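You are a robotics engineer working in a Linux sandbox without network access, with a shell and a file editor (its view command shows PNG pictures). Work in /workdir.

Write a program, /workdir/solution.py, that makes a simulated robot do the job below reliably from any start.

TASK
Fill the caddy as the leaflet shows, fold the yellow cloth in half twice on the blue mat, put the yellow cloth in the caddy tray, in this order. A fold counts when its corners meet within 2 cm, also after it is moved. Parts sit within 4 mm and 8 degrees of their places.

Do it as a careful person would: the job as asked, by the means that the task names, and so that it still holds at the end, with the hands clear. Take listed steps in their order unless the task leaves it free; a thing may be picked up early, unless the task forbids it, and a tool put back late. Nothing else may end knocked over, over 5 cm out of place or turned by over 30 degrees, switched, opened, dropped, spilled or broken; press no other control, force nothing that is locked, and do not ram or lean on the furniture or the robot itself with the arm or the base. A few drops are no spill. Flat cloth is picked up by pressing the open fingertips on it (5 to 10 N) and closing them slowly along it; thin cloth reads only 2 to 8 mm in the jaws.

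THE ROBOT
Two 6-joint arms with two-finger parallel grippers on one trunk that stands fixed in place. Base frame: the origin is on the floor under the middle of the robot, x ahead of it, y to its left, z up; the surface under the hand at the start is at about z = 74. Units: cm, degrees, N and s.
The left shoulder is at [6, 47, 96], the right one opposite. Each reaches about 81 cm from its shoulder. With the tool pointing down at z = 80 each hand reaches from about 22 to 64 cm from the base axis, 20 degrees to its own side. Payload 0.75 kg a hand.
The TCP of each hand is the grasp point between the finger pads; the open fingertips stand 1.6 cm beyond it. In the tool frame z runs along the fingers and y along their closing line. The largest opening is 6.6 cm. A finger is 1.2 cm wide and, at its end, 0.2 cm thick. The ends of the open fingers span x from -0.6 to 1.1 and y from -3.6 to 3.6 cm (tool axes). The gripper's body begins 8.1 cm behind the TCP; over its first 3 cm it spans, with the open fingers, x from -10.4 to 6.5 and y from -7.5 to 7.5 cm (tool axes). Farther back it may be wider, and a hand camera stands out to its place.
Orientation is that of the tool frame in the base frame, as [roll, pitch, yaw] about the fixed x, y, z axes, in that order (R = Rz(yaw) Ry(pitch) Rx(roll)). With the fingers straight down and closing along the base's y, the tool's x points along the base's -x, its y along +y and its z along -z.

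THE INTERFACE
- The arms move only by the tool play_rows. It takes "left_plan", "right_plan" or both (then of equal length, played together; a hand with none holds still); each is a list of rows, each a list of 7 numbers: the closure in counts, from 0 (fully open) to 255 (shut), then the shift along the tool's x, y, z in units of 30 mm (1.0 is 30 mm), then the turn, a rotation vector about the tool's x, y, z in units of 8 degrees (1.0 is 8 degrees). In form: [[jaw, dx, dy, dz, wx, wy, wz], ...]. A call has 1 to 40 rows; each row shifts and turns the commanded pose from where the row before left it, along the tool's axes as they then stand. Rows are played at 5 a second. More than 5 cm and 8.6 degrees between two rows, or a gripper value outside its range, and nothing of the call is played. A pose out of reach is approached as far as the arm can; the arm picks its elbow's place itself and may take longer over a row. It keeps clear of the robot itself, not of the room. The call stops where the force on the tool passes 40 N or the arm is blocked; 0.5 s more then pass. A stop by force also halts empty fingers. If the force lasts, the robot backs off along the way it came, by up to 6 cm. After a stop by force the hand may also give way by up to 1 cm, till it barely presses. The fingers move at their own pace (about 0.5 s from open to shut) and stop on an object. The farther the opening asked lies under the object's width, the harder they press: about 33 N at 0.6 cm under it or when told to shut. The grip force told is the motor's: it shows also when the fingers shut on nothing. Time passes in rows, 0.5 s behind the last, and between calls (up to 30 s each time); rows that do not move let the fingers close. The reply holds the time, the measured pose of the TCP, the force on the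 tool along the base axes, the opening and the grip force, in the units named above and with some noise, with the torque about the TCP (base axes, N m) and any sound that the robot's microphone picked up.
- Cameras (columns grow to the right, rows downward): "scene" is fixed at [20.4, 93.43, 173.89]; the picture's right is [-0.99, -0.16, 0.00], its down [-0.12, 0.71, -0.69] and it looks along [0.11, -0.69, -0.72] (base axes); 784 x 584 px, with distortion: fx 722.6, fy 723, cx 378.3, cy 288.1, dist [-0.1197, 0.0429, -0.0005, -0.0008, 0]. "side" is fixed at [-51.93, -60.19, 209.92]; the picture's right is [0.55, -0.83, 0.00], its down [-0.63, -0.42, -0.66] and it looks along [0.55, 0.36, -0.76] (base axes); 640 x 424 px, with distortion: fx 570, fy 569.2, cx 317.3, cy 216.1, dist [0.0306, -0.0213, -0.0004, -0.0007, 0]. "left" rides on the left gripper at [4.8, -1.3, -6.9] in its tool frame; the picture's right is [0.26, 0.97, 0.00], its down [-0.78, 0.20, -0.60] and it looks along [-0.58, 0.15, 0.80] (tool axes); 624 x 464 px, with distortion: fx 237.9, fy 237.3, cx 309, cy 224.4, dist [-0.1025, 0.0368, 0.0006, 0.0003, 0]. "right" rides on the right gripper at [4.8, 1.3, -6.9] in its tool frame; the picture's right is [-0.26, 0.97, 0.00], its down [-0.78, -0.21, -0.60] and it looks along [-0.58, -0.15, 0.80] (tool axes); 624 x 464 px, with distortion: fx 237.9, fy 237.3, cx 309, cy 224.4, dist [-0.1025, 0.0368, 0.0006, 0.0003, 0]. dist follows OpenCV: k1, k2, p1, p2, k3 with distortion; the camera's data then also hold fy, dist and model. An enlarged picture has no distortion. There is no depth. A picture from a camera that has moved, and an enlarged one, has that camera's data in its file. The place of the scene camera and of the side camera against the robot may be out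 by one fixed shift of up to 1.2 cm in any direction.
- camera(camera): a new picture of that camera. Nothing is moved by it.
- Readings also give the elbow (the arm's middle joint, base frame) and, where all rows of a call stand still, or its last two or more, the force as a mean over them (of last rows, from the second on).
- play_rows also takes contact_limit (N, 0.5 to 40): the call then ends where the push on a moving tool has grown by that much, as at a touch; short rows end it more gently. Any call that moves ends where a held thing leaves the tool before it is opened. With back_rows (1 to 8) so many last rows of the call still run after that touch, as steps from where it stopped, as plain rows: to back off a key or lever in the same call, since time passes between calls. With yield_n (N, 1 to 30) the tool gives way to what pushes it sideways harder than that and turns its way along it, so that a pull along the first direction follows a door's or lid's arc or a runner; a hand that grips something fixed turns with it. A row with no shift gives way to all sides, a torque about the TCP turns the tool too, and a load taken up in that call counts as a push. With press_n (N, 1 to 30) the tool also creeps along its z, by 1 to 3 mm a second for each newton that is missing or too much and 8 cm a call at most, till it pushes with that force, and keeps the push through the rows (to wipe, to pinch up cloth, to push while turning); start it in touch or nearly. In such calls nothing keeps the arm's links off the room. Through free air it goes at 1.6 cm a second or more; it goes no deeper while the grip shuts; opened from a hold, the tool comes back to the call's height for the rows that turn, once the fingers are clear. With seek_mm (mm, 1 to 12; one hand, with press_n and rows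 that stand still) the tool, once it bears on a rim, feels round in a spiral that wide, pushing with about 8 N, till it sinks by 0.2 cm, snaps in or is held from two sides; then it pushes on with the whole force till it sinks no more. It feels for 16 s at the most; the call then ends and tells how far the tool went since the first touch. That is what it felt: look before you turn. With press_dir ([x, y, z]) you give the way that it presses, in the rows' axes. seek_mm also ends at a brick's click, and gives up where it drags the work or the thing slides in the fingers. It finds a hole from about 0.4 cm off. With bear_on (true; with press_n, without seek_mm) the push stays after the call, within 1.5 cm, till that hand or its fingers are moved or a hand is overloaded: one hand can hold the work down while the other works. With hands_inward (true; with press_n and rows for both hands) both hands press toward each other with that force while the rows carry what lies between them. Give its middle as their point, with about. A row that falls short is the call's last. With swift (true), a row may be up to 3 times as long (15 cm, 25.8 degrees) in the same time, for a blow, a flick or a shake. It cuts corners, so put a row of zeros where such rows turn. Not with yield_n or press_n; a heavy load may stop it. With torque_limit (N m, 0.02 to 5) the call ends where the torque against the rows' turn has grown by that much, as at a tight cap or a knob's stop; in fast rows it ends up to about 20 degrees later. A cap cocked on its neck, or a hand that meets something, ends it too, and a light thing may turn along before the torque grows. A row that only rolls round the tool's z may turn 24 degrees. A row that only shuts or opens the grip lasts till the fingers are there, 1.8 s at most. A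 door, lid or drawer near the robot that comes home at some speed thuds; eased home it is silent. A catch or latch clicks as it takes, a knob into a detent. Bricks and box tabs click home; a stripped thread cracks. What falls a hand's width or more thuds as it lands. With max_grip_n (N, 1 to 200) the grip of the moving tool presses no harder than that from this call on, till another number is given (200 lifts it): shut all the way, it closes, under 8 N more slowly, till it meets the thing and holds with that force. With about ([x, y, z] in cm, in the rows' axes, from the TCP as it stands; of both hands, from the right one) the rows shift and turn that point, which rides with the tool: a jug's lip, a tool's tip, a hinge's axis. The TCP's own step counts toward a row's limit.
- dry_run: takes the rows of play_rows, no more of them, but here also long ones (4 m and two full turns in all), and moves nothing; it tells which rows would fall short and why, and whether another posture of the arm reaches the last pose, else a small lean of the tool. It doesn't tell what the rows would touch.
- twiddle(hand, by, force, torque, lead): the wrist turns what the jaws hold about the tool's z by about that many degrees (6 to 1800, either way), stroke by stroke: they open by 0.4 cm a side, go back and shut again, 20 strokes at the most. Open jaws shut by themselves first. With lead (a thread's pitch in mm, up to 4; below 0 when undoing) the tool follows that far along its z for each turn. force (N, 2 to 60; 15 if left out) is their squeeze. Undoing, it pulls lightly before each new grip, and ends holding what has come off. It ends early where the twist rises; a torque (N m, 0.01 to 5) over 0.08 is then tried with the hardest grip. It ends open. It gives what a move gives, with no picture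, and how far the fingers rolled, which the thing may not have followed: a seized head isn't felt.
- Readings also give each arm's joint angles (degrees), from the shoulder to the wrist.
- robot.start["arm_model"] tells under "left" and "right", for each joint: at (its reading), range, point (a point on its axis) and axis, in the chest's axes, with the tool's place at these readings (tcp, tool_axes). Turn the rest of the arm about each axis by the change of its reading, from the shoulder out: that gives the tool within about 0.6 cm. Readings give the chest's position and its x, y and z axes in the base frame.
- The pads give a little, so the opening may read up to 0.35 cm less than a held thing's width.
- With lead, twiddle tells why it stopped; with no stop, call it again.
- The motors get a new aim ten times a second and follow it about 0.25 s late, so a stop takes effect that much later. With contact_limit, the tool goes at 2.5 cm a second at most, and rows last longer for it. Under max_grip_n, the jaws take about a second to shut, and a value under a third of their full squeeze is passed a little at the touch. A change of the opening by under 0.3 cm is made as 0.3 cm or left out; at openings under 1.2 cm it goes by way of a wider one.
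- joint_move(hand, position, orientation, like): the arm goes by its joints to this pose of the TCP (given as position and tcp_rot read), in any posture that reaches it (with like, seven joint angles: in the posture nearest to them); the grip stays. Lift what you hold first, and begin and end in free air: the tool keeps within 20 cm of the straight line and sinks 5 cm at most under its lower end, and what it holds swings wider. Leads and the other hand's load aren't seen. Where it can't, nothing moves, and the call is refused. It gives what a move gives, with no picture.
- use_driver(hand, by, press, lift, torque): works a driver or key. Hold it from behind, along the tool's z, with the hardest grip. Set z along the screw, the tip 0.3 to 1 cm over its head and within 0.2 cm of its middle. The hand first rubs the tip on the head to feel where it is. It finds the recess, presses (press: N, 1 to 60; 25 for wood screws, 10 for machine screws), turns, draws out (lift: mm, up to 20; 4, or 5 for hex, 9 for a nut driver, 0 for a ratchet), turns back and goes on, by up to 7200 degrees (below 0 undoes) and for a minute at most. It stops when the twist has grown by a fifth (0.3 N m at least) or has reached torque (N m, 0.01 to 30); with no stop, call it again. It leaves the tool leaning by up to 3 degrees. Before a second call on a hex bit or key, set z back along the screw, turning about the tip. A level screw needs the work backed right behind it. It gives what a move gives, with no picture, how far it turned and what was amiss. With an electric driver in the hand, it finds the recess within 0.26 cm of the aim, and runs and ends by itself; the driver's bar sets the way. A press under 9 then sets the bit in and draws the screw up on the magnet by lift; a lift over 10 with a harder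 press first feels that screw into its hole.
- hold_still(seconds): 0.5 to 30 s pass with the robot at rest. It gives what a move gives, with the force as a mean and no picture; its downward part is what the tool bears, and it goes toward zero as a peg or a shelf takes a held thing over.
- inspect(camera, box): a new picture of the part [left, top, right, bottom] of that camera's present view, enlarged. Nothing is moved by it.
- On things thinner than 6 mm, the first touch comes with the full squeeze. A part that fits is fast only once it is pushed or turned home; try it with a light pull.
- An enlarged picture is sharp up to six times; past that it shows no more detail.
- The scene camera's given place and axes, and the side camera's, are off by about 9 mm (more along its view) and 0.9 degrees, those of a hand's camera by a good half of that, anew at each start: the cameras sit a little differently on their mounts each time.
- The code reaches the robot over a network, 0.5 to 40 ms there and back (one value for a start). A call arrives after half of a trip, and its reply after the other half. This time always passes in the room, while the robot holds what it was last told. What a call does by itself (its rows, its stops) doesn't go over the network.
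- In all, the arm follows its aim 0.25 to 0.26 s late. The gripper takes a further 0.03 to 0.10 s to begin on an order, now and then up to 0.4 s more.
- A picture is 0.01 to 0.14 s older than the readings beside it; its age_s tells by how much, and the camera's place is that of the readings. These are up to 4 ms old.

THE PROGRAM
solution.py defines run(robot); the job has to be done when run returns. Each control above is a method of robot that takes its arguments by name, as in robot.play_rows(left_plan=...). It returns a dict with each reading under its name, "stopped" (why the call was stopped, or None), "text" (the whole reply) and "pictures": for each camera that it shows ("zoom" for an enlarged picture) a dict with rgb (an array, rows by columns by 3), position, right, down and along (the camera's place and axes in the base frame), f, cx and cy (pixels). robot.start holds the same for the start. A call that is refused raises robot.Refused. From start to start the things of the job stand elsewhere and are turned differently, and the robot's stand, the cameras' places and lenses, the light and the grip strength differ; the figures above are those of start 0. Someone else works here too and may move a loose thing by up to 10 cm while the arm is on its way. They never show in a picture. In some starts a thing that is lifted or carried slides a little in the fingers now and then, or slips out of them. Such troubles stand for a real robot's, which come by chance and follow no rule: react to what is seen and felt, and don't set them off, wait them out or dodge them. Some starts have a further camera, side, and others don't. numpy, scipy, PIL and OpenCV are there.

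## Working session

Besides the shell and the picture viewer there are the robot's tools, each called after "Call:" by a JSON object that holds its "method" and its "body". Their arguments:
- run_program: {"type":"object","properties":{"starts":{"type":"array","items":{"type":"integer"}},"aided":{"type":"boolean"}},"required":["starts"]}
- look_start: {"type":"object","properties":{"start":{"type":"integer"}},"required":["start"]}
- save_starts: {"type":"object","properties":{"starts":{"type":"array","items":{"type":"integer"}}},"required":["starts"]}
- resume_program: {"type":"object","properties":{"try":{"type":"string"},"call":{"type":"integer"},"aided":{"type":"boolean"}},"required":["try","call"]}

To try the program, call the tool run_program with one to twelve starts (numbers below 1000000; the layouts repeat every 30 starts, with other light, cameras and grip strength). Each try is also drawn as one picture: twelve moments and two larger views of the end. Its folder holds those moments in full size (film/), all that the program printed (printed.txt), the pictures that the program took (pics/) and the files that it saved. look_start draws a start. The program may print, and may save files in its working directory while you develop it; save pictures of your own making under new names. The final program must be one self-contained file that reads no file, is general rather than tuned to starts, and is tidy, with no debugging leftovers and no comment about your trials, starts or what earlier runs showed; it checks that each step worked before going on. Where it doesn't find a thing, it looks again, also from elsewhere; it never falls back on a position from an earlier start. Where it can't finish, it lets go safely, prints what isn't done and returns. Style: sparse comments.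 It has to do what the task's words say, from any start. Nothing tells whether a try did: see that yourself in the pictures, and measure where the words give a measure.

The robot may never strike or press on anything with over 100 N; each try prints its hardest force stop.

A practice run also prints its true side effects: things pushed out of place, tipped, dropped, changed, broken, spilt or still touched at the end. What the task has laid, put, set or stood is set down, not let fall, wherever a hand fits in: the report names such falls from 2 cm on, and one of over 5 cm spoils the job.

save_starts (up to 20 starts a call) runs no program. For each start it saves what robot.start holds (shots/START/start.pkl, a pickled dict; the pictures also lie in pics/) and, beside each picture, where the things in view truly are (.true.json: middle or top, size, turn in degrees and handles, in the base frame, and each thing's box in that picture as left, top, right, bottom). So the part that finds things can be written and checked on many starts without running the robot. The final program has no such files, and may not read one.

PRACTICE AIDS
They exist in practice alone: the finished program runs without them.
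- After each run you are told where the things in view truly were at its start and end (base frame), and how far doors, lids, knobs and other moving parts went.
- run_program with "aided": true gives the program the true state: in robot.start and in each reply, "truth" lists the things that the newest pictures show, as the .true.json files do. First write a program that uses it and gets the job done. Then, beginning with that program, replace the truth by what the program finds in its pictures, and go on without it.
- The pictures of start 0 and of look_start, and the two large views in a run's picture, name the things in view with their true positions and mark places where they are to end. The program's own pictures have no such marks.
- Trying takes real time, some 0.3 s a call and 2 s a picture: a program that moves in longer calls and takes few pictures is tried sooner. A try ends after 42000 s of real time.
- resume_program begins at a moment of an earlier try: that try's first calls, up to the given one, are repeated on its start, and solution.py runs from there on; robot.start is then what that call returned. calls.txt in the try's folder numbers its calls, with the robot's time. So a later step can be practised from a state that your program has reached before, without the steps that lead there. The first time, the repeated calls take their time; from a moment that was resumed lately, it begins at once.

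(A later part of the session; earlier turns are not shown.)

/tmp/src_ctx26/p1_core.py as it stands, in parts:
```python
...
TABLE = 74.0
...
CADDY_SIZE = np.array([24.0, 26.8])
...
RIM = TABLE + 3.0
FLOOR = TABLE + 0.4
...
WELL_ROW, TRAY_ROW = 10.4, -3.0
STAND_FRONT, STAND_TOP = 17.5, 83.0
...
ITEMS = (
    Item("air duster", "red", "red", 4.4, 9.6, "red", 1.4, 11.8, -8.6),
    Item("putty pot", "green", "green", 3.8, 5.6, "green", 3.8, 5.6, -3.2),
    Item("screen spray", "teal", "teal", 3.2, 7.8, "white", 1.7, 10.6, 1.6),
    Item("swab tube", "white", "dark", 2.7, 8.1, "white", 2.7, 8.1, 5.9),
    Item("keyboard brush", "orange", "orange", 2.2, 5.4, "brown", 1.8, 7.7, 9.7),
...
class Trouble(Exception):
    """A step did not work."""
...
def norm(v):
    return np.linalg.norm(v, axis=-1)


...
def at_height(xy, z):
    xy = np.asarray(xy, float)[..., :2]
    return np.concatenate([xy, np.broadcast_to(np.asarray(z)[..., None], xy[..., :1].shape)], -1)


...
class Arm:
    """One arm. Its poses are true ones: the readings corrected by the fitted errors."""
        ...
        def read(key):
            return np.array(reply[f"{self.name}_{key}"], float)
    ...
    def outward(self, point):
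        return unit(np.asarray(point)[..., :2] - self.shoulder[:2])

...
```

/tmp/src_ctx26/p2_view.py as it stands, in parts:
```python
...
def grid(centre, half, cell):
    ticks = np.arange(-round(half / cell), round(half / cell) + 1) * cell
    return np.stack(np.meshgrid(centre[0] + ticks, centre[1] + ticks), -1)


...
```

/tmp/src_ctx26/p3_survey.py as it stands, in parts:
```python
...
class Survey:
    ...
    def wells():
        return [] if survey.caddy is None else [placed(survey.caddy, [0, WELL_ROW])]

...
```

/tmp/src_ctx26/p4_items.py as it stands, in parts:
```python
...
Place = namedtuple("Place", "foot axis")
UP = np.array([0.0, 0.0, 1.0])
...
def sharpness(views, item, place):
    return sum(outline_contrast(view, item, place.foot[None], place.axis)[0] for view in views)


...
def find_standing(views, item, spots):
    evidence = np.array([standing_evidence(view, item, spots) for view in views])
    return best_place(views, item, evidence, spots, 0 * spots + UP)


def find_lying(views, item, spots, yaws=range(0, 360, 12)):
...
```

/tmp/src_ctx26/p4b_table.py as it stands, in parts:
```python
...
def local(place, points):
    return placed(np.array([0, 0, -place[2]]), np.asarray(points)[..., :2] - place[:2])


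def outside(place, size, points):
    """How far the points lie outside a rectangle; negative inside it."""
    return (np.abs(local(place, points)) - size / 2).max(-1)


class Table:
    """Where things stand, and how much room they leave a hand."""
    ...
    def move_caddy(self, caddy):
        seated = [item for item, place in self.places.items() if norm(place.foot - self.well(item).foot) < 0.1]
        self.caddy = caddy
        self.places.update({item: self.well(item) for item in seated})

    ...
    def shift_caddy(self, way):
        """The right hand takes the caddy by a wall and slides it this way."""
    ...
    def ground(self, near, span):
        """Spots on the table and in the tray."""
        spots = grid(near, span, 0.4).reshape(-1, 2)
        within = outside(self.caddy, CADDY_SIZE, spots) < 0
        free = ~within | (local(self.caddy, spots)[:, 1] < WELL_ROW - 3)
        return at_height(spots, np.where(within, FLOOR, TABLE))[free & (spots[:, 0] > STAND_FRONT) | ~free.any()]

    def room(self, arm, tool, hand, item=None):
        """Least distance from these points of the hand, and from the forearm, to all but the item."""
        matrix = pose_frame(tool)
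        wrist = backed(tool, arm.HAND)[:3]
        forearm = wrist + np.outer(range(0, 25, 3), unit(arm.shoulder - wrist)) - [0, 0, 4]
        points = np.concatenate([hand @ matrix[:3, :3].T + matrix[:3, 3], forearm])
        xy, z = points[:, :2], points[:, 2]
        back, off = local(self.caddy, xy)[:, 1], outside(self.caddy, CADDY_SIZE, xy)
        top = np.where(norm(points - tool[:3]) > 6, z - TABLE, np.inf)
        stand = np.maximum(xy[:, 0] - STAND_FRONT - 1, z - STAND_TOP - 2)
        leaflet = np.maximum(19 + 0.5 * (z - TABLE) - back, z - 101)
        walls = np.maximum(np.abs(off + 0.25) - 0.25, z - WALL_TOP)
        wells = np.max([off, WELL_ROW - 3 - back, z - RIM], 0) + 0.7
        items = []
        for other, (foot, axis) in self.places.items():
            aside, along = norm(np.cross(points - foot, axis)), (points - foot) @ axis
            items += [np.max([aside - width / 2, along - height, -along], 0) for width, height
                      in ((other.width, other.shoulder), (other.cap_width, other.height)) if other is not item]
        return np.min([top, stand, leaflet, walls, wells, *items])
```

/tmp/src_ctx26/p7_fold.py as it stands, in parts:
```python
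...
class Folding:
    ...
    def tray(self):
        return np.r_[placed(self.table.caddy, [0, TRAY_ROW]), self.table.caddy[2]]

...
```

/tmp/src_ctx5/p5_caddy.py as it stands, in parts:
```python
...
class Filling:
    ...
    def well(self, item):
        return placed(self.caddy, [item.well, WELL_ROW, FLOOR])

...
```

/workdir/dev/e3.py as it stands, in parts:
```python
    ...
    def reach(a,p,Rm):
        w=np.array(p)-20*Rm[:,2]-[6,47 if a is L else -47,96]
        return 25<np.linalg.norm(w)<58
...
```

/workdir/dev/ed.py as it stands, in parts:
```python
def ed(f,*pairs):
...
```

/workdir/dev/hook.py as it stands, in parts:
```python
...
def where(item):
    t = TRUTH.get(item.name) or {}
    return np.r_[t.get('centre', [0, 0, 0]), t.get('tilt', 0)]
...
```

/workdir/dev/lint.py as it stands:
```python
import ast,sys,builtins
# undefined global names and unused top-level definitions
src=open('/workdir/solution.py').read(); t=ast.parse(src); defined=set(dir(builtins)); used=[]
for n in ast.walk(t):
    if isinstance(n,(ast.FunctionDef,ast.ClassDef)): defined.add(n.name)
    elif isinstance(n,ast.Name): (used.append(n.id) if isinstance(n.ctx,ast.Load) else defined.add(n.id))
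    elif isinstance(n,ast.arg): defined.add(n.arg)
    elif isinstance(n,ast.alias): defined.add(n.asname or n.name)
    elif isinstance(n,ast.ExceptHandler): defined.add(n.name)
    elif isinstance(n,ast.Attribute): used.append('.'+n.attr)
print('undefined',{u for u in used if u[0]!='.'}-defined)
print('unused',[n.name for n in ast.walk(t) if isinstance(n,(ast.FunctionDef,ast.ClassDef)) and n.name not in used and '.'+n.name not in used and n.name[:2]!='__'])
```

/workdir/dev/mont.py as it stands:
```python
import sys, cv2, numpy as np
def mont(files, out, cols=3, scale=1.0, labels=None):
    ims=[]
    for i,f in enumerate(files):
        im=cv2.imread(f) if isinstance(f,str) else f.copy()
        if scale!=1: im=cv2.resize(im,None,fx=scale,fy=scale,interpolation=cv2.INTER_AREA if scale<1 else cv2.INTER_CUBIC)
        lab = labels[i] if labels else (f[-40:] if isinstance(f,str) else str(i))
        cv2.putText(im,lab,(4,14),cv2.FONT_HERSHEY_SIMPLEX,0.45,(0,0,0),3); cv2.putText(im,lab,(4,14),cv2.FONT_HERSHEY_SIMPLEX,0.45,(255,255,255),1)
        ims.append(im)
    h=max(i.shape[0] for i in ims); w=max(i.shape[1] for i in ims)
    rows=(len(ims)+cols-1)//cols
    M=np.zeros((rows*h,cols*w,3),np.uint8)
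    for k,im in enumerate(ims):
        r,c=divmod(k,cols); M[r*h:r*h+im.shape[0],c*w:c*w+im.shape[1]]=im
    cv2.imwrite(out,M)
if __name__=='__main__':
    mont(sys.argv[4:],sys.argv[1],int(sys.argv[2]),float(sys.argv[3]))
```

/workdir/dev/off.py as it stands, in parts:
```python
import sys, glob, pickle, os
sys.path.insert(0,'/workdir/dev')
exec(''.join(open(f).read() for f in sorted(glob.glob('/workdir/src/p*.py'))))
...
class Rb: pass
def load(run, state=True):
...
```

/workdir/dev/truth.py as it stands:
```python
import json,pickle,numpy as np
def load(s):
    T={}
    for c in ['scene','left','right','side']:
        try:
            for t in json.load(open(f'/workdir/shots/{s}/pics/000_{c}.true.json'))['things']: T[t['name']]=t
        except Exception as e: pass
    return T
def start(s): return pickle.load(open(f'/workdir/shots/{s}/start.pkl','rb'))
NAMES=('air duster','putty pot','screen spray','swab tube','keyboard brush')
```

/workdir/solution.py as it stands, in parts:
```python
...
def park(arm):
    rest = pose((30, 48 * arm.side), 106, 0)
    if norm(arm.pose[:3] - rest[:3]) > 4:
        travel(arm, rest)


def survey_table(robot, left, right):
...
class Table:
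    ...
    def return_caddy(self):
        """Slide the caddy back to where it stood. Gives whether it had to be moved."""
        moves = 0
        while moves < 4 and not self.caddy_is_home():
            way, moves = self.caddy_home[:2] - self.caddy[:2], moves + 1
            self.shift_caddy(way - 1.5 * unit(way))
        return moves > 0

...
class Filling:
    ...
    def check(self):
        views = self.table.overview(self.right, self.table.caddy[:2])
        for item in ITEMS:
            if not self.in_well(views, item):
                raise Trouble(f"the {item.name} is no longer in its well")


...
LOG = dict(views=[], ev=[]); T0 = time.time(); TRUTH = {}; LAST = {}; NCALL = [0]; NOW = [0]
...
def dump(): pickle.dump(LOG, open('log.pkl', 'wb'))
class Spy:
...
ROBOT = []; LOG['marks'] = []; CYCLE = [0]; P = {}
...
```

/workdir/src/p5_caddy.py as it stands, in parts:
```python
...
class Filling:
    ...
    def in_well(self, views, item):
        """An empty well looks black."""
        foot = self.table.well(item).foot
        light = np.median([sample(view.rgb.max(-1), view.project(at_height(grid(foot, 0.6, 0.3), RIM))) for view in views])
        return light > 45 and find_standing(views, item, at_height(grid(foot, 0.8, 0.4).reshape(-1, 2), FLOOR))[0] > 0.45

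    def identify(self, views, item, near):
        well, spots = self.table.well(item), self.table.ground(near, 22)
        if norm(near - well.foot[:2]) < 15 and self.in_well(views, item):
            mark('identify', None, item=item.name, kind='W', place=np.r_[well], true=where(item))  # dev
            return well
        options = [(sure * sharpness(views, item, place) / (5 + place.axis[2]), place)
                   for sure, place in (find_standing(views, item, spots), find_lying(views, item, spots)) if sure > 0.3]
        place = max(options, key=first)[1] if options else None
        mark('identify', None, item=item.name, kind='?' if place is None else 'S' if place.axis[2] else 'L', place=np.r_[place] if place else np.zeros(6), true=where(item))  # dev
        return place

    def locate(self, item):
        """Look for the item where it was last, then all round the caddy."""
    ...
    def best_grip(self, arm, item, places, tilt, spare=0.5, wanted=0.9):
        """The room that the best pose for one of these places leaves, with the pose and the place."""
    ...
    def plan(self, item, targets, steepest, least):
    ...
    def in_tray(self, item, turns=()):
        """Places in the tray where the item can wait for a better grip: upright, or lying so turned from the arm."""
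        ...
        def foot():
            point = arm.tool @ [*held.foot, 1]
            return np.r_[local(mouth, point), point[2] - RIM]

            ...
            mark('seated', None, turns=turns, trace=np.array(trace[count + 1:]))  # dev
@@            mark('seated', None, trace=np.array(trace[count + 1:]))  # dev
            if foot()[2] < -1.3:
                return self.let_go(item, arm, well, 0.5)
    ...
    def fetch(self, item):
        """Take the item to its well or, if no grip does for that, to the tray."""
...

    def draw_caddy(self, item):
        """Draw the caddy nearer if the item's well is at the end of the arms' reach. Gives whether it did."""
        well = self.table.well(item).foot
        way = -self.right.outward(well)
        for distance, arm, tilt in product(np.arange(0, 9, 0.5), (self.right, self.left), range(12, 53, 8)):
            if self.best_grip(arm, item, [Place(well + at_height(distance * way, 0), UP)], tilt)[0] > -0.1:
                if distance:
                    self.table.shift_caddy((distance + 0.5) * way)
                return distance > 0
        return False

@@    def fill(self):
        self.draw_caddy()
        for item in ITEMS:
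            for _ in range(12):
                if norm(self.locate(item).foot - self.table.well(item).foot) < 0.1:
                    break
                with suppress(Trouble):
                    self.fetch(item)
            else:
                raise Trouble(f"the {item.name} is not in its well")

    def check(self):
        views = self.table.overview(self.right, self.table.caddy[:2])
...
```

```bash
cd /workdir && cat > /tmp/e.py <<'E'
import sys; sys.path.insert(0,'/workdir/dev')
from ed import ed
ed('src/p5_caddy.py',
"@@            mark('seated', None, trace=np.array(trace[count + 1:]))  # dev\n","",
('''    def draw_caddy(self, item):''','''            else:
                raise Trouble(f"the {item.name} is not in its well")'''),
'''    def draw_caddy(self, item):
        """Draw the caddy nearer if the item's well is at the end of the arms' reach. Gives whether it did."""
        table, caddy = self.table, self.table.caddy
        way = -self.right.outward(table.well(item).foot)
        for distance in (*np.arange(0, 9, 0.5), 0):
            table.move_caddy(caddy + at_height(distance * way, 0))
            if any(self.best_grip(arm, item, [table.well(item)], tilt)[0] > -0.1
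                   for arm, tilt in product((self.right, self.left), range(4, 53, 8))):
                break
        table.move_caddy(caddy)
        if distance:
            table.shift_caddy((distance + 1) * way)
        return distance > 0

    def fill(self):
        for item in ITEMS:
            for _ in range(12):
                if norm(self.locate(item).foot - self.table.well(item).foot) < 0.1:
                    break
                with suppress(Trouble):
                    if not self.draw_caddy(item):
                        self.fetch(item)
''')
E
python3 /tmp/e.py; cat > dev/dc.py <<'E'
exec(open('/workdir/dev/off.py').read())
import time
def mark(*a,**k): pass
for s in range(30):
    T=TR.load(s); rb=Rb(); rb.start=TR.start(s); t=Table.__new__(Table); t.left,t.right=Arm(rb,'left'),Arm(rb,'right')
    t.caddy=t.caddy_home=np.r_[T['caddy']['centre'][:2],T['caddy']['yaw']]; t.places={i:Place(at_height(T[i.name]['centre'],TABLE),UP) for i in ITEMS}
    out=[]; t0=time.time()
    def shift(way): t.move_caddy(t.caddy+[*way,0]); out.append('[%.1f gap %.1f]'%(norm(way),min(outside(t.caddy,CADDY_SIZE,p.foot)-i.width/2 for i,p in t.places.items() if p.foot[2]==TABLE)))
    t.shift_caddy=shift; F=Filling(t)
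    for i in ITEMS:
        for _ in range(3):
            if not F.draw_caddy(i): break
        out.append('%.2f'%max(F.best_grip(a,i,[t.well(i)],k)[0] for a in (t.right,t.left) for k in range(4,61,8))); t.places[i]=t.well(i)
    print(s,*out,round(time.time()-t0))
E
python3 dev/dc.py
```

```text
0 0.90 0.88 0.87 0.85 0.83 1
1 [3.0 gap 0.5] 0.90 0.55 0.60 0.51 0.46 1
2 0.90 0.88 0.87 0.85 0.83 1
3 0.90 0.86 0.85 0.83 0.82 1
4 0.90 [5.0 gap -0.6] 0.87 0.87 0.85 0.83 1
5 [1.5 gap 1.7] 0.89 0.53 0.63 0.54 0.46 0
6 0.90 [2.0 gap 1.6] 0.73 0.78 0.83 0.66 1
7 0.90 0.82 0.81 0.81 0.60 0
8 0.90 0.90 0.90 0.88 0.87 1
9 0.90 0.88 0.88 0.87 0.85 1
10 0.90 0.88 0.87 0.87 0.85 0
11 [3.0 gap -0.3] 0.89 0.87 0.87 0.85 0.83 1
12 [6.0 gap -3.3] 0.89 0.76 0.60 0.64 0.46 1
13 0.90 0.85 0.83 0.82 0.80 1
14 0.90 0.85 0.85 0.83 0.82 1
15 0.90 0.87 0.85 0.83 0.82 1
16 0.90 0.88 0.87 0.85 0.83 1
17 0.90 0.87 0.85 0.83 0.82 0
18 0.90 0.87 0.85 0.85 0.83 0
19 [4.0 gap -2.0] 0.89 0.54 0.62 0.55 0.48 1
20 0.90 0.83 0.83 0.82 0.80 1
21 0.90 0.87 0.87 0.85 0.83 0
22 0.90 0.88 0.88 0.87 0.85 1
23 0.90 0.85 0.83 0.82 0.80 1
24 0.90 0.88 0.87 0.85 0.83 1
25 0.90 0.88 0.87 0.87 0.85 1
26 0.90 0.88 0.88 0.87 0.85 1
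27 0.90 0.87 0.85 0.85 0.83 1
28 [5.5 gap -1.5] 0.90 0.88 0.88 0.87 0.85 1
29 0.90 0.87 0.85 0.83 0.82 1
```

```bash
cd /workdir && grep -n "ground(" src/*.py; cat dev/idt.py; cat > /tmp/e.py <<'E'
import sys; sys.path.insert(0,'/workdir/dev')
from ed import ed
ed('src/p4b_table.py',
('''        """Spots on the table and in the tray."""''','''    def room('''),
'''        """Spots on the table, in the tray and on top of the wells."""
        spots = grid(np.maximum(near[:2], [STAND_FRONT, -np.inf]), span, 0.4).reshape(-1, 2)
        level = np.where(local(self.caddy, spots)[:, 1] < WELL_ROW - 3, FLOOR, RIM)
        return at_height(spots, np.where(outside(self.caddy, CADDY_SIZE, spots) < 0, level, TABLE))[spots[:, 0] > STAND_FRONT]

''')
ed('src/p5_caddy.py',
'''        return light > 45 and find_standing(views, item, at_height(grid(foot, 0.8, 0.4).reshape(-1, 2), FLOOR))[0] > 0.45
''','''        sure, place = find_standing(views, item, at_height(grid(foot, 0.8, 0.4).reshape(-1, 2), FLOOR))
        return light > 45 and sure > 0.4 and norm(place.foot - foot) < 0.6
''',
'''        options = [(sure * sharpness(views, item, place) / (5 + place.axis[2]), place)
                   for sure, place in (find_standing(views, item, spots), find_lying(views, item, spots)) if sure > 0.3]
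''','''        found = find_standing(views, item, spots[spots[:, 2] < RIM]), find_lying(views, item, spots)
        options = [(sure * sharpness(views, item, place) / (5 + place.axis[2]), place) for sure, place in found if sure > 0.3]
''')
E
python3 /tmp/e.py
```

```text
src/p4b_table.py:45:            spots = self.ground(self.caddy, 42)
src/p4b_table.py:104:    def ground(self, near, span):
src/p5_caddy.py:64:        well, spots = self.table.well(item), self.table.ground(near, 22)
# idt.py runs: identify again on logged views, lying items and the putty pot
exec(open('/workdir/dev/off.py').read())
import time
out=[];t0=time.time()
for run in sorted(sum((glob.glob('/workdir/runs/%s_*'%r) for r in sys.argv[1].split(',')),[])):
  try: M=pickle.load(open(run+'/log.pkl','rb'))['marks']
  except Exception: continue
  M=[m for m in M if m['tag']=='identify' and m['kind']!='W' and len(m['true'])>3]
  M=[m for m in M if m['true'][3]>60 or run.split('/')[-1][:3]=='136']
  if not M: continue
  D=load(run.split('/')[-1])
  for m in M:
        it=[i for i in ITEMS if i.name==m['item']][0]; L=m['true'][3]>60; z=m['true'][2]-(it.width if L else it.height)/2
        if z>74.6: continue
        vs=[D['view'](m['view']-i) for i in (2,1,0)]; sp=at_height(grid(m['true'],8,.4).reshape(-1,2),74 if z<74.2 else 74.4)
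        o=[f(vs,it,sp) for f in (find_standing,find_lying)]; sc=[s*sharpness(vs,it,p) for s,p in o]; p=o[int(L)][1]
        e=norm((p.foot+it.height/2*p.axis-m['true'][:3])[:2]); r=sc[int(L)]/max(sc[1-int(L)],.01); out.append((L,e,r))
        if r<1.4-.3*L or e>1.2: print(run.split('/')[-1],m['view'],it.name[:5],'SL'[int(L)],'err %.1f ratio %.2f'%(e,r))
o=np.array(out); print(len(o),o[:,0].sum(),'wrong',(o[:,2]<1).sum(),'err',[np.percentile(o[o[:,0]==k,1],(50,90)) for k in (0,1)],round(time.time()-t0))
```

```bash
cd /workdir && cat > dev/id2.py <<'E'
exec(open('/workdir/dev/off.py').read())
def mark(*a,**k): pass
def where(i): return 0
for a in sys.argv[1:]:
    run,vw=a.split(':'); D=load(run); t=Table.__new__(Table); t.left,t.right=D['arms']['left'],D['arms']['right']; t.caddy=np.array(D['state']['caddy']); t.places={}
    for m in D['marks']:
        if m['tag']=='overview': t.move_caddy(t.caddy+m['moved']); ov=m
        if m['tag']=='identify':
            item=[x for x in ITEMS if x.name==m['item']][0]
            if m['view']==int(vw):
                F=Filling(t); p=F.identify([D['view'](ov['view']-k) for k in range(3)],item,t.well(item).foot[:2])
                print(a,m['true'],p and (p.foot+item.height/2*p.axis,p.axis))
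                if p:
                    t.places[item]=p
                    for tg,st in [([t.well(item)], 60), (F.in_tray(item), 68),(F.in_tray(item, (150, -150, 120, -120)), 132), (F.in_tray(item, (80, -80, 40, -40)), 132)]:
                        g=F.plan(item,tg,st,-.8); print('  ',g and (round(g.room,2),g.arm.name,g.tilt))
            if m['kind']=='W': t.places[item]=t.well(item)
E
python3 dev/id2.py 140_start182:29 140_start182:37 138_start173:53
```

```text
140_start182:29 [53.5 -6.7 81.5 29. ] None
140_start182:37 [55.3 -5.1 79.2 90. ] (array([57.81, -3.79, 79.2 ]), array([0.74, 0.67, 0.  ]))
   None
   None
   (np.float64(0.19), 'right', 120)
   (np.float64(0.19), 'right', 120)
138_start173:53 [ 60.1 -25.3  78.3  90. ] (array([ 59.73, -25.94,  78.35]), array([ 0., -1.,  0.]))
   (np.float64(0.35), 'right', -44)
   (np.float64(0.35), 'right', -44)
   (np.float64(0.35), 'right', -44)
   (np.float64(0.35), 'right', -44)
```

```bash
cd /workdir && cat dev/mk.sh; cat > dev/y3.py <<'E'
def run(robot):
    robot = Spy(robot)
    arms = Arm(robot, "left"), Arm(robot, "right")
    ROBOT[:] = robot, *arms
    try:
        table = Table(survey_table(robot, *arms))
        LOG['state'] = dict(L=arms[0].error, R=arms[1].error, mat=table.mat, caddy=table.caddy, bal=(arms[0].balance, arms[1].balance))
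        f = Filling(table); f.fill(); table.return_caddy(); f.check(); print('Done')
    except Exception as e:
        import traceback; print(traceback.format_exc()[-400:])
    for arm in arms: park(arm)
    dump()
E
dev/mk.sh dev/y3.py; tail -3 solution.py
```

```text
#!/bin/sh
# dev/mk.sh experiment.py : solution.py = sources (without the final run) + hook + experiment
cd /workdir; cat $(ls src/p*.py | grep -v p9_) dev/hook.py "$@" > solution.py; python3 -m py_compile solution.py
python3 dev/lint.py | grep undefined | grep -v "set()"
true
undefined {'failed', 'begin'}
        import traceback; print(traceback.format_exc()[-400:])
    for arm in arms: park(arm)
    dump()
```

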